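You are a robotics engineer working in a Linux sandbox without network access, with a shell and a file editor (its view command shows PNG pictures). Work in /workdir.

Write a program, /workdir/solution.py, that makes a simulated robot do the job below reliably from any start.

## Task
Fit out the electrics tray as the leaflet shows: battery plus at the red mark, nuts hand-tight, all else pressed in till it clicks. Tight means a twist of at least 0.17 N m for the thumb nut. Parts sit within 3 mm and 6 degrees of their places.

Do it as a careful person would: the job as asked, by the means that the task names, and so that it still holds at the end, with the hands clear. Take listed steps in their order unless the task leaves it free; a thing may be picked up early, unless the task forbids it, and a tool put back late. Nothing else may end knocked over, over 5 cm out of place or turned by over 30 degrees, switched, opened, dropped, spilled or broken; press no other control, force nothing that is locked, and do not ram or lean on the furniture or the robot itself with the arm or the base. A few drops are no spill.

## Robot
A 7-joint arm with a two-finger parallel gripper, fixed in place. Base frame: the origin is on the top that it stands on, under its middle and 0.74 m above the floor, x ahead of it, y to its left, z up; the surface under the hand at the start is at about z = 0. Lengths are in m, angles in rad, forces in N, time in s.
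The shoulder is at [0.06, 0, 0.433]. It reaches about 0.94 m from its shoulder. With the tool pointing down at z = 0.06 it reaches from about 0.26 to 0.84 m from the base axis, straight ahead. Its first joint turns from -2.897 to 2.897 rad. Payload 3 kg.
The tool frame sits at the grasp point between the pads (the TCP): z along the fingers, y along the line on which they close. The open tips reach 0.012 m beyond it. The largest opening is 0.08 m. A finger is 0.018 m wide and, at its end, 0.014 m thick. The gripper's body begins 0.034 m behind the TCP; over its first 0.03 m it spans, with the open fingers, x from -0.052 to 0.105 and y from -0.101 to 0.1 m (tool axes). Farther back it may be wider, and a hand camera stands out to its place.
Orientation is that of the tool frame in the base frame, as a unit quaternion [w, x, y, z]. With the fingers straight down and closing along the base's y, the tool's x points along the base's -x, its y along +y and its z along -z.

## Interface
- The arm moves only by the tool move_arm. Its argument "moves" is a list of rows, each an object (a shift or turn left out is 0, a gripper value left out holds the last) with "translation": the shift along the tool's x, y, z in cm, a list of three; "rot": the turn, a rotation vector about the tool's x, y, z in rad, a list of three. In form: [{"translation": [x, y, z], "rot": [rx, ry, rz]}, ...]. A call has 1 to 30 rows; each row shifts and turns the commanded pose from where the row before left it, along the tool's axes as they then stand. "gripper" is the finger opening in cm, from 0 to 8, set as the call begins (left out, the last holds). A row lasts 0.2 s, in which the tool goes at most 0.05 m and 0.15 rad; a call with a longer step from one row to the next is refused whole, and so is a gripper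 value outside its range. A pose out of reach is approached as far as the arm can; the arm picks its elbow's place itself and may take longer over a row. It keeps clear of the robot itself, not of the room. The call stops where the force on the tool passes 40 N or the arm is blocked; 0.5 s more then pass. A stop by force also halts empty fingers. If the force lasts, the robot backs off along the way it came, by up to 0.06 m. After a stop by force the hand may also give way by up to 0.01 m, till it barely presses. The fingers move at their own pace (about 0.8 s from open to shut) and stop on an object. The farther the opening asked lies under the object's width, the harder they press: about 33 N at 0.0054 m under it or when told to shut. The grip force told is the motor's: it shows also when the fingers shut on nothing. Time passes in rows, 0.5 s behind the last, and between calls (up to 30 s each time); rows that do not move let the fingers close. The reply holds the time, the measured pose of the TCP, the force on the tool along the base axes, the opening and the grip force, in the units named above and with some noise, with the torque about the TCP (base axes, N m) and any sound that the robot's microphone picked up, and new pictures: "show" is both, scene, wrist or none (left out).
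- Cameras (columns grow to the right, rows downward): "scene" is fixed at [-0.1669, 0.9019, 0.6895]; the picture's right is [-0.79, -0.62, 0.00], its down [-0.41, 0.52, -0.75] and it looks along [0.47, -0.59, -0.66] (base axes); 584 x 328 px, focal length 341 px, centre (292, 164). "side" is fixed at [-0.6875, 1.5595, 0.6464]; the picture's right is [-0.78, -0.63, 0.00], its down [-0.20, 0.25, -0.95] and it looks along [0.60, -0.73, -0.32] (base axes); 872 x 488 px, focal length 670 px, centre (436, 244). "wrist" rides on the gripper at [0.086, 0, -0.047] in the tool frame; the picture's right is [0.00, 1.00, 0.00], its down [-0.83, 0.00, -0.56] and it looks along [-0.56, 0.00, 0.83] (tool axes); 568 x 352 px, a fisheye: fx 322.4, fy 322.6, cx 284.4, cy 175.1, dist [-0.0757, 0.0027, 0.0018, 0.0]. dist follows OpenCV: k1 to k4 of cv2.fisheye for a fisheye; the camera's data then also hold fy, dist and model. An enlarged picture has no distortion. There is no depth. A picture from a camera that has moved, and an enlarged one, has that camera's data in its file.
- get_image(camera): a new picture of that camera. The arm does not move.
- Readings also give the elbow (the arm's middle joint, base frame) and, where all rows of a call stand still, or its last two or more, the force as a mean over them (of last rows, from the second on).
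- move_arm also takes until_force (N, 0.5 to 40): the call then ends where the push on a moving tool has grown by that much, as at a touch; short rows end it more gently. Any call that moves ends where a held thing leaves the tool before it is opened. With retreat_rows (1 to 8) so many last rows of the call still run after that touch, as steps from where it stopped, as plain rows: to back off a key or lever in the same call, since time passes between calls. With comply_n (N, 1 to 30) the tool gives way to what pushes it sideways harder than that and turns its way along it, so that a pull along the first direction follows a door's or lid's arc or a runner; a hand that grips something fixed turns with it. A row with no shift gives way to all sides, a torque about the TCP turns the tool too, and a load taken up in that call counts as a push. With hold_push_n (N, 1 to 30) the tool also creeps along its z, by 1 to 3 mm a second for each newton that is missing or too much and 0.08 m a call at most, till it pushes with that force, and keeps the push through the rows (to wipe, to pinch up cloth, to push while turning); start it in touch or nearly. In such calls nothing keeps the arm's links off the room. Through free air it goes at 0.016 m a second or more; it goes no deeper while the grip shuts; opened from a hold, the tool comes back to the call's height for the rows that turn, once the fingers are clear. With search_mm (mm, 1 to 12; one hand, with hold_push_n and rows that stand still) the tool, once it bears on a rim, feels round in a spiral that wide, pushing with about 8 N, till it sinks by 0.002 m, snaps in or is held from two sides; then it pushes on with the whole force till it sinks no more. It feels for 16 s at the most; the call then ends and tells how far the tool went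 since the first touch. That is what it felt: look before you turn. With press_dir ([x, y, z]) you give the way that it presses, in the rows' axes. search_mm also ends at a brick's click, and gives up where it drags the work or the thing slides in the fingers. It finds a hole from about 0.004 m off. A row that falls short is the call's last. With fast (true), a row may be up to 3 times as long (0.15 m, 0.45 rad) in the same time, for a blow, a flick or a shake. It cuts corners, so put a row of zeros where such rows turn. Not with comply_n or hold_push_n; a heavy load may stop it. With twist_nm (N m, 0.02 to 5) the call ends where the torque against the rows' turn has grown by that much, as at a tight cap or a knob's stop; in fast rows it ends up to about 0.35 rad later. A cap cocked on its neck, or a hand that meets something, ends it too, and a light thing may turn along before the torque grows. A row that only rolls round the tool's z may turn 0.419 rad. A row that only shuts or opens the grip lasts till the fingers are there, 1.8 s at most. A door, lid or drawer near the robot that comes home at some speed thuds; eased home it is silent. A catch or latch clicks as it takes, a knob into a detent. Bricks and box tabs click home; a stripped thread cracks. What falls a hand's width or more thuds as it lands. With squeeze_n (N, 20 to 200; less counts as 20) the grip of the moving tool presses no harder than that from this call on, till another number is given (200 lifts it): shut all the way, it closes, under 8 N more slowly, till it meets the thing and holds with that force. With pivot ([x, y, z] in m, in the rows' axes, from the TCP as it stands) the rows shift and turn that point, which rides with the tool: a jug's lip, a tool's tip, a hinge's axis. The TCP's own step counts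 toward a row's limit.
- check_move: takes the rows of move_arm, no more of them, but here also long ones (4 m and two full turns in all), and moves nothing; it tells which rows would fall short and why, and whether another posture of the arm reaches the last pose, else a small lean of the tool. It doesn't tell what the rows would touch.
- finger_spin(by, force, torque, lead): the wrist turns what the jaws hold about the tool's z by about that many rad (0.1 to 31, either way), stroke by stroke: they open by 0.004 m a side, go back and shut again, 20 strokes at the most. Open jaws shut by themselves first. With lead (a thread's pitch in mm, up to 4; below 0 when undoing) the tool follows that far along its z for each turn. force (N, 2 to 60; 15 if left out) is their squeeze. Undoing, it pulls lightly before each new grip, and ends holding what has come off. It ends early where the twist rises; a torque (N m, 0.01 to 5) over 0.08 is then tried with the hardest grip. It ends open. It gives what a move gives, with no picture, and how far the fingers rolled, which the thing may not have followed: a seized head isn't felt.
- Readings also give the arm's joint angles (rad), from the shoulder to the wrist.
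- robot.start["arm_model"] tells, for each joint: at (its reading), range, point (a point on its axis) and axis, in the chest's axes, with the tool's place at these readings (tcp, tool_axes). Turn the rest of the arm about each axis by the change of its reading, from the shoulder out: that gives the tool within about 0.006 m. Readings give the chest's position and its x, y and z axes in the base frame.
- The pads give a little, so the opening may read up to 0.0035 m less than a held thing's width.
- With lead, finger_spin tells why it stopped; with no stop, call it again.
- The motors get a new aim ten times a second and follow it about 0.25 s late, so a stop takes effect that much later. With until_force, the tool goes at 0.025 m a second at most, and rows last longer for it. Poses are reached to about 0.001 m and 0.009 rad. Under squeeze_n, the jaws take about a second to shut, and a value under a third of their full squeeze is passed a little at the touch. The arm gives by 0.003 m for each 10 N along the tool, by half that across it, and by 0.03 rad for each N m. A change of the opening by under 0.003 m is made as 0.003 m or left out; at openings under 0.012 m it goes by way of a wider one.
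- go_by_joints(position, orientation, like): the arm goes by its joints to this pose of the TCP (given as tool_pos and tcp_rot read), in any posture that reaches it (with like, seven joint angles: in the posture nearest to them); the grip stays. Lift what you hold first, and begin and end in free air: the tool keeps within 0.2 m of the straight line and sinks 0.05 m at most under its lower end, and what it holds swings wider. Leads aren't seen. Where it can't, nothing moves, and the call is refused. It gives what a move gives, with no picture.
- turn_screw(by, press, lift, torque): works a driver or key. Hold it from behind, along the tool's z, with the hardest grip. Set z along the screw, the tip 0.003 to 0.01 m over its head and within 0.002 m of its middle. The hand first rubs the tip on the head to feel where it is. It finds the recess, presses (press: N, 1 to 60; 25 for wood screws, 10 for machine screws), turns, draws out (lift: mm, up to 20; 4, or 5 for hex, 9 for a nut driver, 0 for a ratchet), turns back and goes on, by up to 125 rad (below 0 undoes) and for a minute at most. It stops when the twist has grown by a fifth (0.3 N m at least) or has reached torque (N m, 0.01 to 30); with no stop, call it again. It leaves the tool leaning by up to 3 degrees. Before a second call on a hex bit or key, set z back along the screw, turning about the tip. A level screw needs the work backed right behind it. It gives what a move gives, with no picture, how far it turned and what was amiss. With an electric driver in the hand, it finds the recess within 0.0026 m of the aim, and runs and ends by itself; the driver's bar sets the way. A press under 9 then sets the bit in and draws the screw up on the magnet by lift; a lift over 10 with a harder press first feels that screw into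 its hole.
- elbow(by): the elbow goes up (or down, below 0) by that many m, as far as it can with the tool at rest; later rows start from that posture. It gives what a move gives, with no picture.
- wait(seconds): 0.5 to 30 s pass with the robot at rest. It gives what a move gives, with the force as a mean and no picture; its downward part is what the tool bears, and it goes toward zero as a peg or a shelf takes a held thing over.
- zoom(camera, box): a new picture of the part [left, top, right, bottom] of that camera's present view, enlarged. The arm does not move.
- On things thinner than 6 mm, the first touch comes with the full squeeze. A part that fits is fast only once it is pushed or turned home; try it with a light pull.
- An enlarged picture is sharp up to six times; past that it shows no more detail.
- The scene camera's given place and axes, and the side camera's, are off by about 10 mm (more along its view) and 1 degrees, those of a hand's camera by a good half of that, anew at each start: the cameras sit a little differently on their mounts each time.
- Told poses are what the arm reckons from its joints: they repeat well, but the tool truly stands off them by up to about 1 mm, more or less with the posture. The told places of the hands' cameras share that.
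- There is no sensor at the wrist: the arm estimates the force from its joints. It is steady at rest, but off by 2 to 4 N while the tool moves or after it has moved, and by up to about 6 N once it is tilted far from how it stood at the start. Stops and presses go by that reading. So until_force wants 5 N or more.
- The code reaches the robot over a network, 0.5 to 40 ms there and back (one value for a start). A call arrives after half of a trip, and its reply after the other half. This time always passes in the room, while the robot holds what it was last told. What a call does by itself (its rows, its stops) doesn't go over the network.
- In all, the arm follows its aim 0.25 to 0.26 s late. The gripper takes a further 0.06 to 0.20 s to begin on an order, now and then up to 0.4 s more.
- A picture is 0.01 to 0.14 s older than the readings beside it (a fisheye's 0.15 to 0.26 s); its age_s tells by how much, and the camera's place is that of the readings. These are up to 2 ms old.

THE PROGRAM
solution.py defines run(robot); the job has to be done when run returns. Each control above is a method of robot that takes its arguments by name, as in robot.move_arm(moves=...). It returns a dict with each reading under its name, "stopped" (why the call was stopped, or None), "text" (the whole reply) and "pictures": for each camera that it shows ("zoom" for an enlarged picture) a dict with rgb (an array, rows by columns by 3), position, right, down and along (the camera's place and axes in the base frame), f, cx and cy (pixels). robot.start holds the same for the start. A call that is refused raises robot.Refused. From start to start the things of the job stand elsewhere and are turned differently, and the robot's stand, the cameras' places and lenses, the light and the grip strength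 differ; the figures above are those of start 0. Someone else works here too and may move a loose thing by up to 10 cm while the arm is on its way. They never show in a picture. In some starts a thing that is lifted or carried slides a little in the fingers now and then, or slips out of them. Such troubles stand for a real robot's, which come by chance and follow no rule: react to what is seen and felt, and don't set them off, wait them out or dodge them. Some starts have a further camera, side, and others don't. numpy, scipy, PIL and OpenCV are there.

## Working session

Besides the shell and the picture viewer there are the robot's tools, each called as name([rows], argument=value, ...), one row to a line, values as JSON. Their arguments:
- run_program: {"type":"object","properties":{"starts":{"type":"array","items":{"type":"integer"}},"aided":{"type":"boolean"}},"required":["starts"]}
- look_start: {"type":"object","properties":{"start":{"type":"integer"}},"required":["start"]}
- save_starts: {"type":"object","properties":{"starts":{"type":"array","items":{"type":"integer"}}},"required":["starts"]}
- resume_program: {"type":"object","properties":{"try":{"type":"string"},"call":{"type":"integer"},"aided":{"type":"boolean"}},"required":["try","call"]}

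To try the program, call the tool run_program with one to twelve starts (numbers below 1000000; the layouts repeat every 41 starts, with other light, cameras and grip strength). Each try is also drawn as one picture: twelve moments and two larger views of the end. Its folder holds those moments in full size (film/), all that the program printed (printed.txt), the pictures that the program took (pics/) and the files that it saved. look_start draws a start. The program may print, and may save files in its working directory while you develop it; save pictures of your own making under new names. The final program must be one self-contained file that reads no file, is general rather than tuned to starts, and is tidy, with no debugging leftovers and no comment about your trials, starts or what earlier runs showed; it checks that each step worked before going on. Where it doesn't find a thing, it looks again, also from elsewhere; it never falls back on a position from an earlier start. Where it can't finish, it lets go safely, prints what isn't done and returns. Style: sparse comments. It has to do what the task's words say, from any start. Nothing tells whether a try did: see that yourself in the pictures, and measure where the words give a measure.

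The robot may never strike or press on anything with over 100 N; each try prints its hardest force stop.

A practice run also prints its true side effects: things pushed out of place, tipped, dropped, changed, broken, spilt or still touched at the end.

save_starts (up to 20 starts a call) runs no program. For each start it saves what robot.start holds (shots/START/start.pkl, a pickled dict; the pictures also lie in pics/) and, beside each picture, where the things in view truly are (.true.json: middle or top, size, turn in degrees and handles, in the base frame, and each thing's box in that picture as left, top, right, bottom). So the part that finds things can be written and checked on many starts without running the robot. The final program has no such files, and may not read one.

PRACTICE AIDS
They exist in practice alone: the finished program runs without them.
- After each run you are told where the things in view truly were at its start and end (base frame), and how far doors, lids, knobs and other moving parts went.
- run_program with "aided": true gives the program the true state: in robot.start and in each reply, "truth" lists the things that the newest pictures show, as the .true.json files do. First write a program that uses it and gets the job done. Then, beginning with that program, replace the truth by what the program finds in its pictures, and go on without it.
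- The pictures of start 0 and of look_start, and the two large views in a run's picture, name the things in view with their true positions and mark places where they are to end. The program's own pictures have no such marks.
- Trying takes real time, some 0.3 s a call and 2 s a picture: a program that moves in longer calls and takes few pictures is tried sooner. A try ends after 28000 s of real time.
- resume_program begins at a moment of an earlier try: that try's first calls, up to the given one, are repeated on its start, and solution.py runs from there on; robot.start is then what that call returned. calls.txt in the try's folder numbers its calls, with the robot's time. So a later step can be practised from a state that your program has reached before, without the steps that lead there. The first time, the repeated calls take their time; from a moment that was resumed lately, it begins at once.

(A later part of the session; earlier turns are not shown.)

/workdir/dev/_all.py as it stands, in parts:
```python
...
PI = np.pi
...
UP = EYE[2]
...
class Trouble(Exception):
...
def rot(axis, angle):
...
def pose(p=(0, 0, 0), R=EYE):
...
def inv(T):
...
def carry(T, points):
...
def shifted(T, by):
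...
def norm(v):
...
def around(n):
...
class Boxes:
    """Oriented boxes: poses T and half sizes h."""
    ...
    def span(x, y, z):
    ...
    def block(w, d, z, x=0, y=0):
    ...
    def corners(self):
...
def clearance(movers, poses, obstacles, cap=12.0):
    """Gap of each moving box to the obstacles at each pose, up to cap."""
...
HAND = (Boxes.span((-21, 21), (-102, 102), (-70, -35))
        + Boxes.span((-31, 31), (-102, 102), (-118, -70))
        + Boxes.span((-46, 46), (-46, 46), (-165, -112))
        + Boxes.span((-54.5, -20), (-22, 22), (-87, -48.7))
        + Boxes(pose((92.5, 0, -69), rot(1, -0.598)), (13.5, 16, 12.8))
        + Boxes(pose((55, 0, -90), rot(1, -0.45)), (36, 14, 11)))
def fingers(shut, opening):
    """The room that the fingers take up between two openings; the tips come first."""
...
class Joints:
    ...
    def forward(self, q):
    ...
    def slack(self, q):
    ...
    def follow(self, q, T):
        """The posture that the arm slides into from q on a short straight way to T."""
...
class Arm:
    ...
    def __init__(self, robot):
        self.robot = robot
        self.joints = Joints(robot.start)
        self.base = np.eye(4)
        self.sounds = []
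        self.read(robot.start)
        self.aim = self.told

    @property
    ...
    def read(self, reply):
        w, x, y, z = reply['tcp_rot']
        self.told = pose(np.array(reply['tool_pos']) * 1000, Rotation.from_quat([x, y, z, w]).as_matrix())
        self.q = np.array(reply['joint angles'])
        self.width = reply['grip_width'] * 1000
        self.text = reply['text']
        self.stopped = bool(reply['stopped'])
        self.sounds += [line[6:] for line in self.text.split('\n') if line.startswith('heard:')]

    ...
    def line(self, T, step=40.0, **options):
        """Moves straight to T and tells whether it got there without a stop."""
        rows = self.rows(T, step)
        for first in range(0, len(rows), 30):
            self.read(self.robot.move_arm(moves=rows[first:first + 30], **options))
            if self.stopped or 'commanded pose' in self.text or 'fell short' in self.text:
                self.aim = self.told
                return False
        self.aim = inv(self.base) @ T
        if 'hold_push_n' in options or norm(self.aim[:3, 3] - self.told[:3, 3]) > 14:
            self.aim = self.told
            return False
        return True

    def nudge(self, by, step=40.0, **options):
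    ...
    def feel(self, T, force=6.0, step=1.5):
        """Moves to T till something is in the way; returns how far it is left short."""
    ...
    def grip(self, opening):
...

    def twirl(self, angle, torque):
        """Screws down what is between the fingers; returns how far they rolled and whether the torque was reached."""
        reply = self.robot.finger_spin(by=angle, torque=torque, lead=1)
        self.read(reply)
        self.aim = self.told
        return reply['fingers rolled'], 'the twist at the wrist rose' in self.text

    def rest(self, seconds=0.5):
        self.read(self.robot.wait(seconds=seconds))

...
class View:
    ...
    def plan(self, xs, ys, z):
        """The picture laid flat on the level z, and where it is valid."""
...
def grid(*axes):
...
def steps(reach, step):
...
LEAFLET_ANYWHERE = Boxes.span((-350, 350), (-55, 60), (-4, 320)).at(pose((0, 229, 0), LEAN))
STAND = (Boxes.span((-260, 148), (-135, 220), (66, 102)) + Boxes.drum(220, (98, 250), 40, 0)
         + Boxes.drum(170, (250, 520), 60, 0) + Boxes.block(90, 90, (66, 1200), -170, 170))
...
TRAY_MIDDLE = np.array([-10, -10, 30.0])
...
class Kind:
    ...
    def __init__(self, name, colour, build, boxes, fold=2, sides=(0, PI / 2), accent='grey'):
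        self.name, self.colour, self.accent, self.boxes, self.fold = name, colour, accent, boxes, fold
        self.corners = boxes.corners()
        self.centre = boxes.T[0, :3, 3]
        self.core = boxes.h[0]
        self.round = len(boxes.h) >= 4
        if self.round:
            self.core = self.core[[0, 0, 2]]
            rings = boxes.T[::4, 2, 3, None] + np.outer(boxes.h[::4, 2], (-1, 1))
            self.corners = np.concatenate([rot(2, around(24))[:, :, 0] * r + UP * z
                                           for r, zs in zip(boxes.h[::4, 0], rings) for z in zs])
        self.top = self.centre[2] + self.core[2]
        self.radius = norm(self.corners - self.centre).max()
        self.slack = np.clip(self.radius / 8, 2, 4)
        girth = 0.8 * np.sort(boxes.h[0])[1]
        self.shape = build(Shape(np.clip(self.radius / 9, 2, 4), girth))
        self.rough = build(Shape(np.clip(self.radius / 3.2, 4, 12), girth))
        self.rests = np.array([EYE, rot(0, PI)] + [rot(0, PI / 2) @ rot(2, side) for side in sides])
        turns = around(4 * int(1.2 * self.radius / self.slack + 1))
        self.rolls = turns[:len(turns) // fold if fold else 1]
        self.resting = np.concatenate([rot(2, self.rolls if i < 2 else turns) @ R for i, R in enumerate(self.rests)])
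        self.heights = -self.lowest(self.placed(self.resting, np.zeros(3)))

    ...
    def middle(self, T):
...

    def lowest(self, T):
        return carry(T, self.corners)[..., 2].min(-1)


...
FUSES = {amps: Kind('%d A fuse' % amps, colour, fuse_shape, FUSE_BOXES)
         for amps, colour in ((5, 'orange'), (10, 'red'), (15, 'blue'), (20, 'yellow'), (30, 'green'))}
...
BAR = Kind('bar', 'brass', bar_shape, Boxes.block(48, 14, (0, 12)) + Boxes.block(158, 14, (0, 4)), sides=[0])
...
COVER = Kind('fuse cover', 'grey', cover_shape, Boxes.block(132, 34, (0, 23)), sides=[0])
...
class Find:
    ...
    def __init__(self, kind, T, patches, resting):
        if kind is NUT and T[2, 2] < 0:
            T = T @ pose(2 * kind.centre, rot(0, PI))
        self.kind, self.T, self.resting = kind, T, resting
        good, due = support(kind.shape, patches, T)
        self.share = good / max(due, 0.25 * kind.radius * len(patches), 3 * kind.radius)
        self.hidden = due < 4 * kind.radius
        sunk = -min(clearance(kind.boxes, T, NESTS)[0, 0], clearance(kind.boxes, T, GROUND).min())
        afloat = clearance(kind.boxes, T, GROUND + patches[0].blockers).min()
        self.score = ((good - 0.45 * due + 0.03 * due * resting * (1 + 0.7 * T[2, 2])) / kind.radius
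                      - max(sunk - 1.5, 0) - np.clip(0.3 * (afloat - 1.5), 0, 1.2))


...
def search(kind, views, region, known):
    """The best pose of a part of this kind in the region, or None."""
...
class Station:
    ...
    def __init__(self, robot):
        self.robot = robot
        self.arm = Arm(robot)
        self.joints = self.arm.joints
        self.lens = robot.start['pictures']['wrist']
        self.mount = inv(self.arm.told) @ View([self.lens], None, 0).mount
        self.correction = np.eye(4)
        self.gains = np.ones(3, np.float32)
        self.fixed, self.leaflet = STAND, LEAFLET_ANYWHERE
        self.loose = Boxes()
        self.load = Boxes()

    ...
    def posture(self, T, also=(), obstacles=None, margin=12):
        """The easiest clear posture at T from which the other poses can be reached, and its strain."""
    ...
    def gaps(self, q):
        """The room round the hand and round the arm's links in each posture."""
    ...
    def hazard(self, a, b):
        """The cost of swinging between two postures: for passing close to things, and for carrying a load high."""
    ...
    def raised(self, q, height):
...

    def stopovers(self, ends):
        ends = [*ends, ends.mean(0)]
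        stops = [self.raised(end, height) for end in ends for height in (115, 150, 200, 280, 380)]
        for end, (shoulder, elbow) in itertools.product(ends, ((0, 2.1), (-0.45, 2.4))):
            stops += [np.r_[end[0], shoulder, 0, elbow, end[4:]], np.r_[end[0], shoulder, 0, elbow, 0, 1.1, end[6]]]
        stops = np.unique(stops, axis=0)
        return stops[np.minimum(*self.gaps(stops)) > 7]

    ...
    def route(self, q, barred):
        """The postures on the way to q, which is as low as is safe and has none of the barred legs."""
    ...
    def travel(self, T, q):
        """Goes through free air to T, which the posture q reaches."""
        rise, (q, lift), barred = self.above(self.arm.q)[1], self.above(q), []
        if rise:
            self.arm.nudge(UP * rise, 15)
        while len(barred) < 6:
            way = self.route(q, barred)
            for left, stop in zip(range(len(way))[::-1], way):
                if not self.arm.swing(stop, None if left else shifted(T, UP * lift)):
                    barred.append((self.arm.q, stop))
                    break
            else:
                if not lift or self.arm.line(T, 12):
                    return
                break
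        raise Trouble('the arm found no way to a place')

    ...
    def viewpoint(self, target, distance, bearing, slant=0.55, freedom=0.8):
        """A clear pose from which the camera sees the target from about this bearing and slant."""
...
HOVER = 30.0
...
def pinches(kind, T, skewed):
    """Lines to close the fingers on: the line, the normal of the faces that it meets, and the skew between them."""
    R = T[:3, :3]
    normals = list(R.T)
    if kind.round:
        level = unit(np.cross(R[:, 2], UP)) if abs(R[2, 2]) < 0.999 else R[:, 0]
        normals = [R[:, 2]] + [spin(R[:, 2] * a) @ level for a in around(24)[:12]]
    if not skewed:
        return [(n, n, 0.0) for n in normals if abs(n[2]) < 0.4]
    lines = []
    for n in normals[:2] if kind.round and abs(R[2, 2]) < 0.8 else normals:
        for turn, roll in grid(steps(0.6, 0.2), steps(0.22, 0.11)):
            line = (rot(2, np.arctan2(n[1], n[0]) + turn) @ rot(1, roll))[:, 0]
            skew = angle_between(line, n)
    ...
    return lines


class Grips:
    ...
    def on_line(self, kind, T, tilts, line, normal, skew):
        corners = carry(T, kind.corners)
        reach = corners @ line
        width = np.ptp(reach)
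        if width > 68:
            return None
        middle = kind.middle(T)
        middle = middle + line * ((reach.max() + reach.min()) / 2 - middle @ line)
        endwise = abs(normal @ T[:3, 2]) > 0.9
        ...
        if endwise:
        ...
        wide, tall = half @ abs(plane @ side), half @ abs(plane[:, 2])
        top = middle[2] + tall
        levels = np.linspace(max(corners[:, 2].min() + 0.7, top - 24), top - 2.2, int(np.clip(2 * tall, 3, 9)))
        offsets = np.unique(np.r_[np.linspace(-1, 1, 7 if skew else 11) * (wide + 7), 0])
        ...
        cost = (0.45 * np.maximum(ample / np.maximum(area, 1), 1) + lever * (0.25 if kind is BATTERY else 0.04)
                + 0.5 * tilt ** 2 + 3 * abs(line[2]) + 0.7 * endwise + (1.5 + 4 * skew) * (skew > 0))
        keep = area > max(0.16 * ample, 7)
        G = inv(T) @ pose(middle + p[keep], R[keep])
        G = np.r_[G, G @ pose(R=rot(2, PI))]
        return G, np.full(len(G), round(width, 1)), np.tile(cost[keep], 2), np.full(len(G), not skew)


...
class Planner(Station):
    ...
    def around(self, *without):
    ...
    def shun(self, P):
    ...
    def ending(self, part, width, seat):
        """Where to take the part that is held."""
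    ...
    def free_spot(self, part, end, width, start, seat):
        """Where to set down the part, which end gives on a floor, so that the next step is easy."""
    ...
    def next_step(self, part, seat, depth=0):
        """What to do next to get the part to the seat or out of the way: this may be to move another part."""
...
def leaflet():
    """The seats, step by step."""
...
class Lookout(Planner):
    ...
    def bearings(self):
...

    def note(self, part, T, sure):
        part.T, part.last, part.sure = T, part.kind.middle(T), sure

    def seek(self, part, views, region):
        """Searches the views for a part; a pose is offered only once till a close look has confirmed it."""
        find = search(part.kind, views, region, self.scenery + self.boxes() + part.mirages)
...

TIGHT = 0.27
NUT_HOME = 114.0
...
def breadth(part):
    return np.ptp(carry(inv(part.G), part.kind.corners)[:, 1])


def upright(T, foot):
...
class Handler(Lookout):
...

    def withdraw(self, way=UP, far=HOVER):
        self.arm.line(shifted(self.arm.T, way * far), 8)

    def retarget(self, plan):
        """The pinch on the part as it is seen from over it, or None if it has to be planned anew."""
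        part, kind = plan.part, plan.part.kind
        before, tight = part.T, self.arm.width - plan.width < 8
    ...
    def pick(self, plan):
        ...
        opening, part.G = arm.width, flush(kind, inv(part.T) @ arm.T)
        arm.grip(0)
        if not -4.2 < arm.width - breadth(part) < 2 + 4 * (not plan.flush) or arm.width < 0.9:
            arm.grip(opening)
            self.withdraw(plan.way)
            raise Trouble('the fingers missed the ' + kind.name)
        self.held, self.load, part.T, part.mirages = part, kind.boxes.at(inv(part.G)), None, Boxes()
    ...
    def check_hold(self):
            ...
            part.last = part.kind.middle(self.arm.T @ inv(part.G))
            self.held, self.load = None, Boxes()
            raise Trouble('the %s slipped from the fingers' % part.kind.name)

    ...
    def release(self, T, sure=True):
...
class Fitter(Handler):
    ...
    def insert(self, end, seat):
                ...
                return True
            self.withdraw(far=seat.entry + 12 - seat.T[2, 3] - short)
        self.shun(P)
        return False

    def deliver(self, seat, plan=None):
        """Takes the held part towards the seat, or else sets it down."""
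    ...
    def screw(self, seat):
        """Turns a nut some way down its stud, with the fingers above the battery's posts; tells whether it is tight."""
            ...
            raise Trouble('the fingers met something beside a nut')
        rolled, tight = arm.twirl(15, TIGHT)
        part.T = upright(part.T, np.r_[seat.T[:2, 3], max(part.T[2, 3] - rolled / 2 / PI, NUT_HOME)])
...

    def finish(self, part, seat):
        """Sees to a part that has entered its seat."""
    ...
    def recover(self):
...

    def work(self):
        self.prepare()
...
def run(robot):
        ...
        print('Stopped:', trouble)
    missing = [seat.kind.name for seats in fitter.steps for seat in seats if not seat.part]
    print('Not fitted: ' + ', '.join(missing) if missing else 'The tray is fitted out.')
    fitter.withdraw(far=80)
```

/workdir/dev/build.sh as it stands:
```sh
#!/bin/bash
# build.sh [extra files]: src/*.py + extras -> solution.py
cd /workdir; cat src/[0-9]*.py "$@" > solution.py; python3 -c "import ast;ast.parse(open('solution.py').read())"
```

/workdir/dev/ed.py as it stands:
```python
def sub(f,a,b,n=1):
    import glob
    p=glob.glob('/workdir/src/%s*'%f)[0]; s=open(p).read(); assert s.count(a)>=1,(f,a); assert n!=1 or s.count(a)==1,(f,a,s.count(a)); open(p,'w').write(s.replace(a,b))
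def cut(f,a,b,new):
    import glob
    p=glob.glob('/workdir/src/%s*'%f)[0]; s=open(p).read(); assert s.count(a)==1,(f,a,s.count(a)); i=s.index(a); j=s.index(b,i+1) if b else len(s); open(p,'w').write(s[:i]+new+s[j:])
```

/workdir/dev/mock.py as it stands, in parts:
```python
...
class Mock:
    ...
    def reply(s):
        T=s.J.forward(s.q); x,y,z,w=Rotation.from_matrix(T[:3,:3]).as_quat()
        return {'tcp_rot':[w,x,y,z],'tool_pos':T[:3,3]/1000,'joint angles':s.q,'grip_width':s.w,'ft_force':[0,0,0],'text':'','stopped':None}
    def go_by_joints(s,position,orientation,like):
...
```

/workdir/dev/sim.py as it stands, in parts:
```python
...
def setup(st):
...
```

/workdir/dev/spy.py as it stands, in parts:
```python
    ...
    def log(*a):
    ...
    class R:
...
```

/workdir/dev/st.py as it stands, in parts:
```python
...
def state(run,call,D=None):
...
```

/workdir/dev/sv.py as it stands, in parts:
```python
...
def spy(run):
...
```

```bash
cd /workdir; F='^[0-9]+ (insert|park|set_down)|free_spot|hunt'; dev/lg.sh 040_start53 160 330 | grep -v -E "$F" | cut -c1-150
```

```text
160 move [-14.7 -48.2 53.9] F [0.7 1.7 3.1] w17.8 ['heard: snap', 'r10: UF']
161 move [-14.7 -48.2 53.8] F [0.7 2.1 3.4] w17.8 ['r5: UF']
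161 drive = 0.77
166 v27 sighted True ([-8.7 -48 34.5] 0.93 R) ERR[-0.9 0.8 0.5] tilt 0/2 moved 0.5
166 ###### [20 A fuse -28]
166 next (10.2 20 A fuse P=[230.3 16.7 24.9]/y-88,t6 floor w19 SKEW)
172 v28 sighted 20 A fuse True ([232.3 12.6 12] z-1.0,-0.02,-0.0 0.84 R) ERR[0.4 1.3 0] tilt 90/90 moved 0.9
178 descend 5.82 = 0.09
181 !pick Trouble the fingers missed the 20 A fuse
181 inspect <20 A fuse [232.3 12.6 12]>
187 v29 v30 locate ([240.3 13.7 11.6] z-0.99,0.15,-0.0 0.84 R) ERR[-0.1 1 -0.4] tilt 90/90
187 next (12.0 20 A fuse P=[238.2 19.1 25.4]/y-267,t6 floor w22 SKEW) (3s cpu)
192 v31 sighted 20 A fuse True ([240.1 13.4 11.6] z-0.99,0.16,-0.0 0.76 R) ERR[-0.3 0.7 -0.4] tilt 90/90 moved 0.4
195 descend 5.09 = 0.18
198 !pick Trouble the fingers missed the 20 A fuse
198 inspect <20 A fuse [240.1 13.4 11.6]>
206 v32 v33 locate ([249.6 14.3 11.6] z-1.0,-0.03,0.0 0.74 R) ERR[0 0.9 -0.4] tilt 89/90
206 next (11.8 20 A fuse P=[248 14.2 25.1]/y-88,t6 floor w19 SKEW)
210 v34 sighted 20 A fuse True ([249.4 14.3 11.6] z-1.0,-0.04,0.0 0.68 R) ERR[-0.2 0.9 -0.4] tilt 89/90 HIDDEN moved 0.3
213 descend 5.08 = -0.03
216 !pick Trouble the fingers missed the 20 A fuse
216 inspect <20 A fuse [249.6 14.3 11.6]>
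222 v35 v36 locate ([237.9 32.2 18.4] z0.0,-1.0,0.0 0.27 R) ERR[-57.7 18.1 6.4] tilt 89/90
232 v37 v38 seek 20 A fuse ([295.7 14.8 11.6] z-0.88,0.48,0.0 0.89 R) 0s
232 next (11.6 20 A fuse P=[296.7 16 24.7]/y-95,t6 floor w24 SKEW)
236 v39 sighted 20 A fuse True ([295.8 14.9 11.6] z-0.88,0.47,0.0 0.85 R) ERR[0.3 0.8 -0.4] tilt 89/90 moved 0.3
242 move [297.1 16.4 29.3] F [0.8 1.4 2.9] w34.0 ['r4: UF']
243 move [297.5 16.2 29.2] F [0.4 0 1.6] w34.0 ['r3: UF']
243 descend 5.72 = 4.49
244 !pick Trouble the fingers met something beside the 20 A fuse
244 inspect <20 A fuse [295.8 14.9 11.6]>
251 v40 v41 locate ([295.7 14.8 11.5] z-0.88,0.47,0.0 0.88 R) ERR[0.2 0.6 -0.5] tilt 89/90
251 next (12.5 20 A fuse P=[297.2 20.7 24.6]/y84,t6 floor w24 SKEW) (3s cpu)
256 v42 sighted 20 A fuse True ([295.8 14.7 11.5] z-0.88,0.47,0.0 0.80 R) ERR[0.2 0.6 -0.5] tilt 89/90 moved 0.1
256 play _ = -1.09
259 move [296.3 21.1 29.5] F [1.1 -0.7 0.4] w29.0 ['r7: UF']
260 move [296.6 21.1 29.5] F [0.4 0 2.2] w29.0 ['r3: UF']
260 descend 5.33 = 4.81
261 !pick Trouble the fingers met something beside the 20 A fuse
262 inspect <20 A fuse [295.8 14.7 11.5]>
269 v43 v44 locate ([295.7 14.8 11.3] z-0.88,0.48,-0.0 0.90 R) ERR[0.1 0.7 -0.7] tilt 90/90
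269 next_step <relay [254.6 49.6 27.9]> None 1 = (3.9 relay P=[254.6 49.6 42.3]/y89,t15 floor w30 )
269 next (10.3 relay P=[254.6 49.6 42.3]/y89,t15 floor w30 ) (3s cpu)
269 inspect <relay [254.6 49.6 27.9]>
275 v45 v46 locate ([254.7 49.8 27] 0.83 R) ERR[-0.6 1 -1] tilt 0/0
275 next (10.4 20 A fuse P=[298.5 19.8 25.3]/y-118,t20 floor w19 ) (3s cpu)
281 v47 sighted 20 A fuse True ([295.9 14.8 11.4] z-0.88,0.48,0.0 0.86 R) ERR[0.3 0.6 -0.6] tilt 89/90 moved 0.2
281 play _ = 0.35
284 move [297.9 19.5 27.2] F [0.7 -0.6 2.6] w22.1 ['r8: UF']
284 descend 4.03 = 1.94
288 !pick Trouble the fingers missed the 20 A fuse
288 ###### [10 A fuse -48]
288 next (9.3 10 A fuse P=[260.2 21 24.9]/y-266,t15 floor w19 )
294 v48 sighted 10 A fuse False ([259.9 17.4 11.5] z-1.0,-0.08,-0.0 0.10 R) ERR[-64.7 -0.3 -0.5] tilt 90/90 moved 1.1
294 = False
294 inspect <10 A fuse [260.3 18.1 11.5]>
301 v49 v50 locate ([249.2 -0.9 18.3] z-0.02,1.0,0.0 0.34 R) ERR[-75.4 -18.6 6.3] tilt 89/90
311 v51 v52 seek 10 A fuse ([324.5 18.7 11.4] z-0.11,-0.99,-0.0 0.92 R) 0s
311 next (9.7 10 A fuse P=[326 19.4 24.2]/y-96,t6 floor w19 SKEW)
315 v53 sighted 10 A fuse True ([324.8 19 11.4] z-0.12,-0.99,-0.0 0.93 R) ERR[0.2 1.4 -0.6] tilt 90/90 moved 0.5
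321 descend 5.67 = 0.34
326 v54 in_hand 0.73 shift [-0.4 0.6 -0.6] turn [-0.5 0.8 0] w17.8 ERR[0.1 0.9 0.3] tilt 90/90
326 ending <10 A fuse None> 19.04 [10 A fuse -48] = (12.3 floor )
330 v55 in_hand 0.81 shift [0.4 -0.5 0.5] turn [-0 -0.1 -0.1] w17.8 ERR[-0 0.8 -0.5] tilt 89/89
```

```bash
cd /workdir; cat > dev/picks.py <<'E'
import re,sys,glob,numpy as np,collections
rows=[]
for f in sum([sorted(glob.glob('/workdir/runs/%s*/log.txt'%a)) for a in sys.argv[1:]],[]):
    L=open(f).read().split('\n'); cur=None
    for l in L:
        m=re.match(r'\s*(\d+)\s+\d+ pick Plan\(([\d.]+) (.*?) P=\[(.*?)\]/y(-?\d+),t(-?\d+) (\S+) w(\d+) ?(SKEW)?',l)
        if m: cur=dict(run=f.split('/')[-2],n=int(m[1]),cost=float(m[2]),name=m[3],P=np.array(m[4].split(),float),yaw=int(m[5]),tilt=int(m[6]),goal=m[7],w=int(m[8]),skew=bool(m[9]),z=None); continue
        if not cur: continue
        m=re.search(r'sighted .* Find\(\[(.*?)\] z\[(.*?)\]',l)
        if m: cur['mid']=np.array(m[1].split(),float); cur['z']=np.array(m[2].split(','),float)
        m=re.search(r'descend .* = (-?[\d.]+)',l)
        if m: cur['short']=float(m[1])
        if '40 N' in l: cur['f']='40N'
        if re.search(r'\d = (True|False)|!pick',l):
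            cur['res']='ok' if 'True' in l else 'replan' if 'False' in l else l.split('Trouble')[-1].strip()[:18]; rows.append(cur); cur=None
st=collections.defaultdict(collections.Counter)
for r in rows:
    a=np.radians(r['yaw']+90); line=np.array([np.cos(a),np.sin(a),0])
    end=r['z'] is not None and abs(r['z']@line)>0.7
    r['cls']=('fuse' if 'A fuse' in r['name'] else r['name'],'end' if end else '','skew' if r['skew'] else '','up' if r['z'] is not None and r['z'][2]>0.8 else 'lying')
    st[r['cls']][r['res'] if 'slip' not in r['res'] and r['res'].startswith(('ok','repl','the fingers')) else 'slip']+=1
for k in sorted(st): print(k,dict(st[k]))
for r in rows:
    if r['res'].startswith('the fingers') or r.get('f'): print(r['run'][-7:],r['n'],r['cls'],r['cost'],r['P'],r['tilt'],r['w'],r.get('mid'),r['z'],r.get('short'),r.get('f',''),r['res'][12:])
E
python3 dev/picks.py 040
```

```text
('bar', '', '', 'up') {'ok': 8}
('bar', 'end', '', 'lying') {'ok': 11}
('battery', '', '', 'up') {'ok': 8}
('black cap', '', '', 'lying') {'ok': 4, 'replan': 1, 'the fingers met so': 1}
('black cap', '', '', 'up') {'ok': 4}
('black cap', '', 'skew', 'lying') {'ok': 1}
('flasher', '', '', 'lying') {'ok': 6, 'slip': 1}
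('flasher', '', '', 'up') {'replan': 1, 'ok': 9}
('fuse', '', '', 'lying') {'ok': 92, 'replan': 9, 'the fingers met so': 2, 'the fingers missed': 1}
('fuse', '', '', 'up') {'ok': 67, 'replan': 1}
('fuse', '', 'skew', 'lying') {'ok': 13, 'the fingers missed': 1, 'replan': 1, 'the fingers met so': 1}
('fuse', 'end', '', 'lying') {'ok': 14, 'the fingers missed': 4, 'the fingers met so': 1, 'replan': 1}
('fuse', 'end', 'skew', 'lying') {'ok': 1, 'slip': 1, 'the fingers met so': 3, 'replan': 2, 'the fingers missed': 3}
('fuse cover', '', '', 'lying') {'ok': 1}
('fuse cover', '', '', 'up') {'ok': 11}
('fuse cover', '', 'skew', 'lying') {'slip': 1, 'ok': 1}
('fuse cover', '', 'skew', 'up') {'ok': 4}
('ignition unit', '', '', 'lying') {'ok': 7}
('ignition unit', '', '', 'up') {'ok': 10}
('ignition unit', 'end', '', 'lying') {'ok': 5}
('red cap', '', '', 'lying') {'ok': 2}
('red cap', '', '', 'up') {'ok': 5}
('regulator', '', '', 'lying') {'ok': 1}
('regulator', '', '', 'up') {'ok': 13}
('relay', '', '', 'lying') {'ok': 11, 'replan': 1}
('relay', '', '', 'up') {'ok': 17, 'replan': 2}
('relay', '', 'skew', 'lying') {'ok': 1}
('relay', 'end', '', 'lying') {'ok': 1, 'replan': 1}
('thumb nut', '', '', 'up') {'replan': 1, 'ok': 15, 'the fingers missed': 1}
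start41 1117 ('thumb nut', '', '', 'up') 0.5 [-311.1  -37.8   21.6] 0 24 [-311.   -38.4   16.4] [0. 0. 1.] 0.23 40N missed
start45 183 ('fuse', '', 'skew', 'lying') 11.6 [164.1 -90.6  25.7] 40 21 [165.6 -91.1  11.5] [ 0.99  0.15 -0.  ] 0.16  missed
start47 380 ('fuse', 'end', '', 'lying') 6.5 [357.1 101.4  23.5] 0 19 [357.8 101.5  12. ] [-0.43 -0.9  -0.  ] -0.2 40N missed
start50 85 ('fuse', '', '', 'lying') 9.7 [250.7 126.5  23.4] -10 19 [258.7 129.6  11.8] [0.89 0.46 0.  ] 10.42  met so
start50 350 ('fuse', 'end', 'skew', 'lying') 11.3 [300.2 175.3  15.5] 6 19 [297.4 171.    2.2] [-0.99  0.16  0.  ] 16.36  met so
start50 370 ('fuse', 'end', '', 'lying') 11.6 [296.8 173.4  14. ] 0 19 [296.2 170.6   1.9] [-0.99  0.16  0.  ] 21.14  met so
start52 362 ('fuse', '', '', 'lying') 8.4 [-63.4   3.   40.5] -20 19 [-71.6   3.1  27.4] [ 1.   -0.01  0.  ] 1.69  missed
start53 166 ('fuse', 'end', 'skew', 'lying') 10.2 [230.3  16.7  24.9] 6 19 [232.3  12.6  12. ] [-1.   -0.02 -0.  ] 0.09  missed
start53 187 ('fuse', 'end', 'skew', 'lying') 12.0 [238.2  19.1  25.4] 6 22 [240.1  13.4  11.6] [-0.99  0.16 -0.  ] 0.18  missed
start53 206 ('fuse', 'end', 'skew', 'lying') 11.8 [248.   14.2  25.1] 6 19 [249.4  14.3  11.6] [-1.   -0.04  0.  ] -0.03  missed
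start53 232 ('fuse', 'end', 'skew', 'lying') 11.6 [296.7  16.   24.7] 6 24 [295.8  14.9  11.6] [-0.88  0.47  0.  ] 4.49  met so
start53 251 ('fuse', 'end', 'skew', 'lying') 12.5 [297.2  20.7  24.6] 6 24 [295.8  14.7  11.5] [-0.88  0.47  0.  ] 4.81  met so
start53 275 ('fuse', 'end', '', 'lying') 10.4 [298.5  19.8  25.3] 20 19 [295.9  14.8  11.4] [-0.88  0.48  0.  ] 1.94  missed
start53 393 ('fuse', '', 'skew', 'lying') 11.4 [289.7  54.2  21.4] 0 23 [286.8  53.4  11.2] [ 0.89  0.45 -0.  ] 3.54  met so
start53 790 ('fuse', 'end', '', 'lying') 8.8 [301.9  16.9  23.6] 15 19 [301.   14.3  11.4] [-0.92  0.38  0.  ] 0.78  missed
start53 1550 ('black cap', '', '', 'lying') 13.3 [-180.3 -139.7   16.5] 52 16 [-172.3 -138.1    7. ] [-0.03  0.03 -1.  ] 6.11  met so
start73 58 ('fuse', 'end', '', 'lying') 8.2 [385.4  -8.6  13.5] -5 19 [385.6 -11.4   2.5] [-1.    0.04 -0.  ] 1.76  missed
start77 69 ('fuse', '', '', 'lying') 6.7 [222.9  49.7  21.9] 0 19 [221.2  49.5  11.2] [-0.99 -0.12 -0.  ] 13.87  met so
start77 1203 ('bar', 'end', '', 'lying') 17.5 [-119.7 -220.5   12.7] 0 12 [-119.9 -218.9    7. ] [-0.39  0.92 -0.  ] -0.12 40N 
```

```bash
cd /workdir; cp -r src dev/src_v2b; cd dev; cat > /tmp/e1.py <<'E'
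from ed import *
# arm
sub('20',"""        self.read(robot.start)
        self.aim = self.told
""","""        self.read(robot.start)
        self.aim = self.told
""")
sub('20',"""        self.text = reply['text']
        self.stopped = bool(reply['stopped'])
""","""        self.torque = reply['wrist_torque'][2]
        self.text = reply['text']
        self.stopped = bool(reply['stopped']) or 'commanded pose' in self.text
        if self.stopped:
            self.aim = self.told
""")
sub('20',"""            if self.stopped or 'commanded pose' in self.text or 'fell short' in self.text:""","""            if self.stopped or 'fell short' in self.text:""")
cut('20',"    def twirl(","    def rest(",'''    def twirl(self, angle):
        """Screws down what is between the fingers; returns how far they rolled and whether it turned hard."""
        reply = self.robot.finger_spin(by=angle, force=60, torque=0.25, lead=1)
        self.read(reply)
        self.aim = self.told
        return reply['fingers rolled'], 'the twist at the wrist rose' in self.text or 'too hard' in self.text

    def twist(self):
        """The torque that the shut fingers meet as they roll on a little further."""
        opening, torques = self.width, []
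        self.line(self.goal @ pose(R=rot(2, -0.4)))
        self.grip(0)
        for _ in range(10):
            self.line(self.goal @ pose(R=rot(2, 0.04)))
            torques.append(self.torque)
        self.grip(opening)
        return np.median(torques[1:])

''')
# nuts
sub('80',"TIGHT = 0.27","TIGHT = 0.17")
cut('80',"        rolled, tight = arm.twirl(15, TIGHT)","    def finish(",'''        rolled, hard = arm.twirl(np.clip(2 * PI * (part.T[2, 3] - NUT_HOME) + 6, 6, 15))
        part.T = upright(part.T, np.r_[seat.T[:2, 3], max(part.T[2, 3] - rolled / 2 / PI, NUT_HOME)])
        tight = part.T[2, 3] < NUT_HOME + 0.5 and (arm.twist() > TIGHT or hard)
        self.withdraw()
        return tight

    def tighten(self, seats):
        """Turns the nuts by turns, so that the bar stays level, till each is tight beside the other."""
        firm = []
        for seat in seats * 10:
            try:
                if self.screw(seat):
                    firm.append(seat)
            except Trouble as trouble:
                print('Setback:', trouble)
                self.recover()
            if len(firm) > 2 and set(firm[1:]) == set(seats):
                return
        raise Trouble('the nuts did not come tight')

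''')
# cover orientation
sub('70',"""    def note(self, part, T, sure):
""","""    def note(self, part, T, sure):
        \"\"\"The clear cover looks alike from both sides, so it is taken to lie as it did before.\"\"\"
        if part.kind is COVER and T[:3, 2] @ (UP if part.T is None else part.T[:3, 2]) < 0:
            T = T @ COVER.flip
""")
sub('45',"""        self.top = self.centre[2] + self.core[2]
""","""        self.top = self.centre[2] + self.core[2]
        self.flip = pose(2 * self.centre, rot(0, PI))
""")
sub('47',"T = T @ pose(2 * kind.centre, rot(0, PI))","T = T @ kind.flip")
sub('80',"""        self.held, self.load = None, Boxes()
        self.note(part, T, sure)""","""        self.held, self.load, part.T = None, Boxes(), T
        self.note(part, T, sure)""")
sub('80',"""            self.withdraw(far=seat.entry + 12 - seat.T[2, 3] - short)
        self.shun(P)
""","""            self.withdraw(far=seat.entry + 12 - seat.T[2, 3] - short)
        if part.kind is COVER and short > 15:
            part.G = COVER.flip @ part.G
        self.shun(P)
""")
# routes
sub('50',"""    def stopovers(self, ends):
        ends = [*ends, ends.mean(0)]
        stops = [self.raised(end, height) for end in ends for height in (115, 150, 200, 280, 380)]
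""","""    def aside(self, q):
        \"\"\"The nearest posture level with q from which the hand can rise.\"\"\"
        for far, heading in [(0, 0), *grid((30, 60, 100, 150), around(8))]:
            side = self.joints.follow(q, shifted(self.joints.forward(q), far * rot(2, heading)[:, 0]))
            if side is not None and self.joints.slack(side) > 0.02:
                if self.hazard(q, side) + self.hazard(side, self.raised(side, 150)) < np.inf:
                    return side
        return q

    def stopovers(self, ends):
        ends = [*map(self.aside, ends), ends.mean(0)]
        stops = [self.raised(end, height) for end in ends for height in (0, 115, 150, 200, 280, 380)]
""")
sub('50',"return stops[np.minimum(*self.gaps(stops)) > 7]","return stops[np.minimum(*self.gaps(stops)) > 5]")
sub('50',"while len(barred) < 6:","while len(barred) < 25:")
# grips
sub('60',"""    lines = []
    for n in normals[:2] if kind.round and abs(R[2, 2]) < 0.8 else normals:""","""    lines = []
    for n in normals[:2] if kind in FUSES.values() or kind.round and abs(R[2, 2]) < 0.8 else normals:""")
sub('60',"""        reach = corners @ line
        width = np.ptp(reach)
""","""        reach = kind.span(line @ T[:3, :3]) + line @ T[:3, 3]
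        width = np.ptp(reach)
""")
sub('60',"""        levels = np.linspace(max(corners[:, 2].min() + 0.7, top - 24), top - 2.2, int(np.clip(2 * tall, 3, 9)))""","""        levels = np.linspace(max(low + 0.7, top - 24), top - 2.2, int(np.clip(2 * tall, 3, 9)))""")
sub('60',"""        corners = carry(T, kind.corners)
        reach = kind.span""","""        reach = kind.span""")
sub('60',"""        top = middle[2] + tall
""","""        low, top = kind.lowest(T), middle[2] + tall
""")
sub('60',"""                + 0.5 * tilt ** 2 + 3 * abs(line[2]) + 0.7 * endwise + (1.5 + 4 * skew) * (skew > 0))
        keep = area > max(0.16 * ample, 7)
        G = inv(T) @ pose(middle + p[keep], R[keep])
""","""                + 0.5 * tilt ** 2 + 3 * abs(line[2]) + endwise * (2 if kind in FUSES.values() else 0.7)
                + (1.5 + 4 * skew) * (skew > 0) + 0.15 * np.maximum(low + 1.8 - level, 0))
        G = inv(T) @ pose(middle + p, R)
        keep = area > max(0.16 * ample, 7)
        if kind is BAR and width > 40:
            keep = (area > 14) & (clearance(fingers(width + 1, width + 12), G, kind.boxes).min(1) > 0.45) & (not skew)
        G = G[keep]
""")
sub('45',"""    def lowest(self, T):""","""    def span(self, line):
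        \"\"\"The part's ends along a line in its frame; the bar is spanned lengthwise at its block.\"\"\"
        reach = self.corners[:8 if self is BAR and abs(line[0]) > 0.9 else None] @ line
        return np.array([reach.min(), reach.max()])

    def lowest(self, T):""")
sub('60',"((reach.max() + reach.min()) / 2 - middle @ line)","(reach.mean() - middle @ line)")
sub('80',"    return np.ptp(carry(inv(part.G), part.kind.corners)[:, 1])","    return np.ptp(part.kind.span(part.G[:3, 1]))")
sub('80',"""        arm.grip(0)
        if not -4.2 <""","""        arm.grip(0)
        if arm.stopped:
            arm.nudge(UP * 0.8)
            arm.grip(0)
        if not -4.2 <""")
sub('80',"""    def withdraw(self, way=UP, far=HOVER):
        self.arm.line(shifted(self.arm.T, way * far), 8)
""","""    def withdraw(self, way=UP, far=HOVER):
        \"\"\"Backs off in a straight line, short of the robot's stand and the leaflet.\"\"\"
        T = shifted(self.arm.T, np.outer(np.linspace(0, far, 12), way))
        room = clearance(fingers(0, self.arm.width) + HAND + self.load, T, self.scenery).min(1)
        self.arm.line(T[np.cumprod(room > min(room[0], 4) - 1).sum() - 1], 8)
""")
sub('80',"""    def work(self):""",'''    def retire(self):
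        """Lays down what is still held and takes the hand clear."""
        for _ in range(3):
            try:
                if self.held:
                    self.deliver(None)
                self.travel(*self.viewpoint(TRAY_MIDDLE, 400, self.bearings()[0], 0.45, PI))
                return
            except (Trouble, self.robot.Refused):
                self.recover()
        if self.held:
            self.arm.feel(shifted(self.arm.T, -UP * self.arm.T[2, 3]), 6, 3)
            self.release(self.arm.T @ inv(self.held.G), False)

    def work(self):''')
sub('90',"    fitter.withdraw(far=80)\n","")
sub('90',"    missing =","    fitter.retire()\n    missing =")
sub('50',"self.fixed, self.leaflet = STAND, LEAFLET_ANYWHERE","self.fixed = self.scenery = STAND\n        self.leaflet = LEAFLET_ANYWHERE")
E
python3 /tmp/e1.py 2>&1 | tail -3 || true; PYTHONPATH=. python3 /tmp/e1.py; cd ..; diff -rq src dev/src_v2b; cat dev/sim.py dev/dims.py | head -90
```

```text
  File "/tmp/e1.py", line 1, in <module>
    from ed import *
ModuleNotFoundError: No module named 'ed'
Files src/20_arm.py and dev/src_v2b/20_arm.py differ
Files src/45_parts.py and dev/src_v2b/45_parts.py differ
Files src/47_search.py and dev/src_v2b/47_search.py differ
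Files src/50_station.py and dev/src_v2b/50_station.py differ
Files src/60_planning.py and dev/src_v2b/60_planning.py differ
Files src/70_lookout.py and dev/src_v2b/70_lookout.py differ
Files src/80_fitter.py and dev/src_v2b/80_fitter.py differ
Files src/90_run.py and dev/src_v2b/90_run.py differ
# planner-only simulation on detected poses
from det import *
def deg(P): return '%+d'%round(np.degrees(np.arccos(np.clip(-P[2,2],-1,1)))*np.sign(P[2,0]+1e-9))
def setup(st):
    S=Planner(Mock(st if os.path.exists('/workdir/shots/%d'%st) else 0)); S.set_board(board_of(st)); S.furnish(Boxes(*pickle.load(open('leaf.pkl','rb'))[st]))
    for i,d in enumerate(pickle.load(open('det_%d.pkl'%st,'rb'))):
        p=Part(ORDER[i][1]); p.T=d[1]; S.parts.append(p)
    return S
def simulate(st,only=None):
    S=setup(st); out=[]; t00=time.time(); n=0
    for k,seat in enumerate(sum(leaflet(),[])):
        cands=[p for p in S.parts if p.kind is seat.kind and not p.seat and p.T is not None]
        if not cands: continue
        part=cands[0]; log=[]; t0=time.time()
        for step in range(7 if only is None or k in only else 0):
            S.slots={}
            plan=S.next_step(part,seat)
            if plan.cost==np.inf: log.append('STUCK'); break
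            p=plan.part; nm='' if p is part else '[%s]'%p.kind.name[:7]; n+=1
            if plan.push is not None: p.T=shifted(p.T,plan.push-unit(plan.push)*2.5); log.append('%spush%s:%.1f'%(nm,plan.push[:2].round(),plan.cost)); continue
            f='f' if p.kind in FUSES.values() and plan.width<9 else ''
            if plan.goal is seat: log.append('%s%s>%s:%.1f'%(f,deg(plan.P),deg(plan.end@plan.G),plan.cost)); break
            p.moves+=1; p.G=plan.G
            if plan.goal:
                log.append('%s%s>%s^%.0f@S%d:%.1f'%(f,deg(plan.P),deg(plan.end@plan.G),plan.end[2,3]-plan.goal.T[2,3],plan.goal.T[0,3],plan.cost)); p.T=plan.goal.T; continue
            T0=p.T; p.T=None
            try: T=S.free_spot(p,plan.end,plan.width,p.kind.middle(T0),seat if p is part else None)
            except Trouble: log.append('NOSPOT'); break
            p.T=T; log.append('%s%s%s%s>%s@%d,%d%s:%.1f'%(nm,f,'' if plan.flush else '~',deg(plan.P),deg(T@plan.G),*p.kind.middle(T)[:2],'U' if T[2,2]>.9 else 'L',plan.cost))
        part.T=seat.T; part.seat=seat
        if log: out.append('%s %s%s'%(seat.kind.name[:6].strip(),' '.join(log),' (%.0fs)'%(time.time()-t0) if time.time()-t0>8 else ''))
    print(st,'%.0fs'%(time.time()-t00),n,' | '.join(out),flush=True)
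if __name__=='__main__':
    only=None if sys.argv[1]=='all' else list(map(int,sys.argv[1].split(',')))
    for st in sys.argv[2:]: simulate(int(st),only)
from mock import *
np.set_printoptions(precision=2,suppress=True,linewidth=170)
def draw(img,view,shape,T,colour=(0,255,0),off=(0,0),k=1):
    M=inv(view.T)@T; shown,rim=shape.seen_from(inv(M)[:3,3]); idx=np.nonzero(shown)[0]
    idx=idx[shape.kind[idx]!=4]; pa=Patch.__new__(Patch); pa.view=view; p,n,_=pa.outline(shape,M,idx,rim[idx])
    for u in (view.pixel(p)-off+0.5)*k-0.5:
        if abs(u).max()<1e4: cv2.circle(img,(int(round(u[0]*16)),int(round(u[1]*16))),12,colour,-1,cv2.LINE_AA,4)
def crop(view,centre,radius,size,shapes=()):
    m=carry(inv(view.T),[centre])[0]; h=radius*view.f/m[2]; lo=view.pixel(m)-h; k=size/2/h
    img=cv2.warpAffine(view.rgb,np.c_[np.eye(2)*k,(0.5-lo)*k-0.5],(size,size),flags=cv2.INTER_CUBIC)
    for shape,T in shapes: draw(img,view,shape,T,off=lo,k=k)
    return img
def fit_dims(build,x,items,spread=1.5,reaches=(2,1.5,1,0.7),refit=None):
    """items: list of [patches,T]"""
    x=np.array(x,float); n=len(x)
    for reach in reaches:
        shape=build(x); D=[]
        for j in range(n):
            y=x.copy(); y[j]+=1e-4; s2=build(y)
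            if len(s2.p)!=len(shape.p): y[j]-=2e-4; s2=build(y); D.append((s2.p-shape.p)/-1e-4)
            else: D.append((s2.p-shape.p)/1e-4)
        D=np.array(D); A=np.eye(n)/spread**2; b=np.zeros(n)
        for it in items:
            if refit is not None: it[1]=refit(shape,it[0],it[1],reach)
            patches,T=it[:2]; Js=[];rs=[];ws=[]
            for pa in patches:
                M=inv(pa.view.T)@T; m=pa.marks(shape,M,reach)
                if not m: continue
                f=lambda p,M=M:((pa.pixel(carry(M,p))*m['n']).sum(1)-m['at'])*m['mm']
                r=f(m['p']); J=[(f(m['p']+D[j][m['index']]*1e-3)-r)*1e3 for j in range(n)]
                if refit is not None: J+=[(f(m['p'],inv(pa.view.T)@moved(T,np.r_[d,0,0,0,0][:6]*1e-3 if k<2 else np.r_[0,0,0,0,0,1e-4],np.zeros(3)))-r)*1e3 for k,d in enumerate(np.eye(3)[:,:2])]
                Js.append(np.transpose(J)); rs.append(r); ws.append(m['quality']*m['weight']/(1+(r/(0.35*reach))**2)**1.5)
            if not Js: continue
            J,r,w=np.vstack(Js),np.concatenate(rs),np.concatenate(ws); H=J.T*w@J; g=J.T*w@r
            if refit is not None:
                K=H[:n,n:]@np.linalg.inv(H[n:,n:]+1e-3*np.eye(3)); g=g[:n]-K@g[n:]; H=H[:n,:n]-K@H[n:,:n]
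            A+=H; b+=g
        x-=np.linalg.solve(A,b)*1.3
    return x
def runs():
    R={}
    for p in sorted(glob.glob('/workdir/runs/*/data.pkl')):
        if int(p.split('/')[-2][:3])>=28: R[int(p.split('start')[1].split('/')[0])]=p[:-9]
    return R
def recal(D,start,shape,true_yaw=True):
    views=[v for v,t in zip(D['views'],D['tags']) if t!='find']
    base=D['base']; corr=D['corr']; zero=np.zeros(3)
    mounts=base@np.array([v.mount for v in views])
    for v in views: v.T=base@v.mount@corr; v.blockers=fingers(v.opening,v.opening).at(base@v.told)
    board=lambda x:pose((x[6],x[7],0),rot(2,x[8]))
    place=lambda x:inv(mounts@moved(np.eye(4),x,zero))@board(x)
    x=np.r_[corr[:3,3],spin_of(corr[:3,:3]),0,0,0]
    patches=[Patch(v,v.on_level(np.array(v.rgb.shape[1::-1])/2,20)[0],600,'bright',0.3) for v in views]
    x=align(shape,patches,place,[6,6,12,.015,.015,.015,30,30,.1],(9,9,7,7,5,4,3,2,1.5,1,0.7),x)
    D['corr']=moved(np.eye(4),x,zero); D['base']=inv(board(x))@base
```

```bash
cd /workdir; dev/build.sh; cd dev; export OMP_NUM_THREADS=1 OPENBLAS_NUM_THREADS=1; cat > t60.py <<'E'
from st import *
np.set_printoptions(precision=2,suppress=True,linewidth=200)
D=spy('040_start45')
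st=[s for s in D['states'] if s['n']==701][0]; D['states']=[st]
F=state('040_start45',701,D); F.arm.width=33.5
t=time.time(); plan=F.ending(F.held,34,F.steps[1][0]); P=plan.end@F.held.G
q=F.posture(P,[shifted(P,UP*22)],F.fixed)[0]; print(plan.goal,time.time()-t)
P=shifted(P,UP*30);q=F.posture(P)[0]
way=F.route(q,[]); print(way,(F.arm.base@F.joints.forward(way))[:,:3,3],time.time()-t)
F=state('040_start77',1106); bar=[p for p in F.parts if p.kind is BAR][0]; seat=F.steps[5][0]
for k in range(3):
    pl=F.next_step(bar,seat); print(pl.cost,pl.width,pl.goal,pl.P,pl.end,pl.G)
    if pl.goal: break
    bar.G=pl.G; T0=bar.T; bar.T=None; bar.T=F.free_spot(bar,pl.end,pl.width,T0[:3,3],seat); print(bar.T)
E
python3 t60.py; python3 sim.py 13 40 36
```

```text
40 0s 2 bar -38>+50@-280,-260U:5.6 +0>+0:0.5
36 0s 1 bar +8>-2:1.1Traceback (most recent call last):
  File "/workdir/dev/t60.py", line 5, in <module>
    F=state('040_start45',701,D); F.arm.width=33.5
  File "/workdir/dev/st.py", line 15, in state
    M.q=np.array(st['q'] if 'q' in st and st['n']>=m['n'] else m['q']); F.arm.read(M.reply()); F.arm.aim=F.arm.told
                                                                        ~~~~~~~~~~^^^^^^^^^^^
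  File "/workdir/dev/_all.py", line 297, in read
    self.torque = reply['wrist_torque'][2]
                  ~~~~~^^^^^^^^^^^^^^^^
KeyError: 'wrist_torque'
```

```bash
cd /workdir/dev; export OMP_NUM_THREADS=1 OPENBLAS_NUM_THREADS=1; grep -n "grip_width" mock.py | cut -c1-250; sed -i "s/'grip_width':/'wrist_torque':[0,0,0],'grip_width':/; s/grip_width=/wrist_torque=[0,0,0],grip_width=/" mock.py; python3 t60.py
```

```text
14:        return {'tcp_rot':[w,x,y,z],'tool_pos':T[:3,3]/1000,'joint angles':s.q,'grip_width':s.w,'ft_force':[0,0,0],'text':'','stopped':None}
<_all.Seat object at 0x7fd713e9c8d0> 0.007754325866699219
[[ 1.25  0.61 -0.03  2.49 -0.33  0.82 -0.1 ]
 [ 1.24  0.14  0.    2.62 -0.26  1.15 -0.2 ]
 [ 1.39  0.78 -0.02  1.66 -0.13  1.47 -0.13]
 [ 1.39  0.94 -0.02  1.59 -0.13  1.38 -0.12]] [[ 138.95  -50.91   56.08]
 [ 138.95  -50.91  200.  ]
 [-116.68  -48.01  150.01]
 [-116.72  -48.     78.2 ]] 0.5242619514465332
7.01219669702543 48.0 <_all.Seat object at 0x7fd7114bb0d0> [[   0.23   -0.92    0.3  -123.15]
 [  -0.56   -0.38   -0.73 -213.08]
 [   0.79    0.     -0.61   22.08]
 [   0.      0.      0.      1.  ]] [[  1.   0.   0. -45.]
 [  0.   1.   0.  67.]
 [  0.   0.   1. 110.]
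 [  0.   0.   0.   1.]] [[ 0.    1.    0.    0.  ]
 [ 0.79 -0.   -0.61 15.08]
 [-0.61  0.   -0.79 13.8 ]
 [ 0.    0.    0.    1.  ]]
```

```bash
cd /workdir/dev; export OMP_NUM_THREADS=1 OPENBLAS_NUM_THREADS=1; cat > t62.py <<'E'
from sim import *
for st in (2,8,39,16):
    try: S=setup(st)
    except Exception as e: print(st,e); continue
    print(st,S.arm.base[:2,3])
    for p in S.parts:
        if p.T is not None and (p.kind in FUSES.values() or norm(p.kind.middle(p.T)[:2]-(290,50))<90): print('  ',p.kind.name,p.kind.middle(p.T),p.T[:3,2],p.T[2,0].round(2))
E
python3 t62.py
```

```text
2 [ 380.42 -284.26]
   flasher [373.31  29.45  18.92] [-0.92 -0.22  0.31] 0.69
   regulator [299.72 114.92  35.14] [ 0. -0.  1.] -0.0
   relay [254.56  50.1   33.36] [-0.  0.  1.] 0.0
   30 A fuse [316.58  13.05  11.26] [ 0.86 -0.51 -0.  ] 1.0
   15 A fuse [320.25  48.62  11.87] [-0.03 -1.    0.  ] 1.0
   10 A fuse [210.84  21.77  11.54] [-0.58 -0.82  0.  ] 1.0
   10 A fuse [237.94  87.93  11.57] [-0.24  0.97 -0.  ] 1.0
   20 A fuse [181.75  14.15  11.5 ] [-0.34 -0.94 -0.  ] 1.0
   5 A fuse [336.57 180.35   2.65] [-0.1  1.  -0. ] 1.0
8 [ 280. -285.]
   flasher [372.26  67.79  18.66] [-0.91  0.07  0.4 ] 0.5
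   regulator [265.89 114.89  35.19] [ 0. -0.  1.] 0.0
   relay [254.24  50.45  33.76] [ 0.03 -0.06  1.  ] -0.03
   30 A fuse [289.76  24.91  11.23] [-1.    0.07 -0.  ] 1.0
   15 A fuse [320.78  46.4   11.88] [ 0.91 -0.42 -0.  ] 1.0
   10 A fuse [180.02 -10.    21.31] [0. 0. 1.] -0.0
   10 A fuse [241.49  -9.99  21.98] [ 0. -0.  1.] -0.0
   20 A fuse [404.96 105.57   2.81] [ 0.27 -0.96 -0.  ] 1.0
   5 A fuse [343.02  27.89  12.04] [-0.31  0.95  0.  ] 1.0
39 [ 280. -285.]
   flasher [357.54  83.79  22.66] [-0.9  -0.43 -0.  ] 0.99
   regulator [300.12 114.86  34.8 ] [-0. -0.  1.] 0.0
   relay [254.78  49.95  32.77] [ 0. -0.  1.] -0.0
   30 A fuse [304.15 -10.08  21.55] [-0.  0.  1.] 0.0
   15 A fuse [321.76  49.36  11.86] [ 0.09 -1.    0.  ] 1.0
   10 A fuse [165.49 -69.43  11.34] [-0.88  0.48 -0.  ] 1.0
   10 A fuse [261.84  13.43  11.55] [ 0.73  0.69 -0.  ] 1.0
   20 A fuse [240.17  95.85  11.68] [ 0.96  0.27 -0.  ] 1.0
   5 A fuse [358.7   17.88  11.56] [-1.  0.  0.] 1.0
16 [ 180. -285.]
   regulator [300.02 114.84  34.88] [-0. -0.  1.] 0.0
   30 A fuse [255.2   51.96  11.39] [-0.99  0.14  0.  ] 1.0
   15 A fuse [290.37  38.67  11.88] [ 0.58 -0.81 -0.  ] 1.0
   10 A fuse [234.02  14.46  11.63] [ 0.73  0.69 -0.  ] 1.0
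   10 A fuse [387.41  -4.53   3.09] [-0.97  0.23 -0.  ] 1.0
   20 A fuse [211.59 -10.3   22.12] [-0.16  0.02  0.99] 0.16
   5 A fuse [272.82 -10.    22.06] [ 0.07 -0.02  1.  ] -0.07
```

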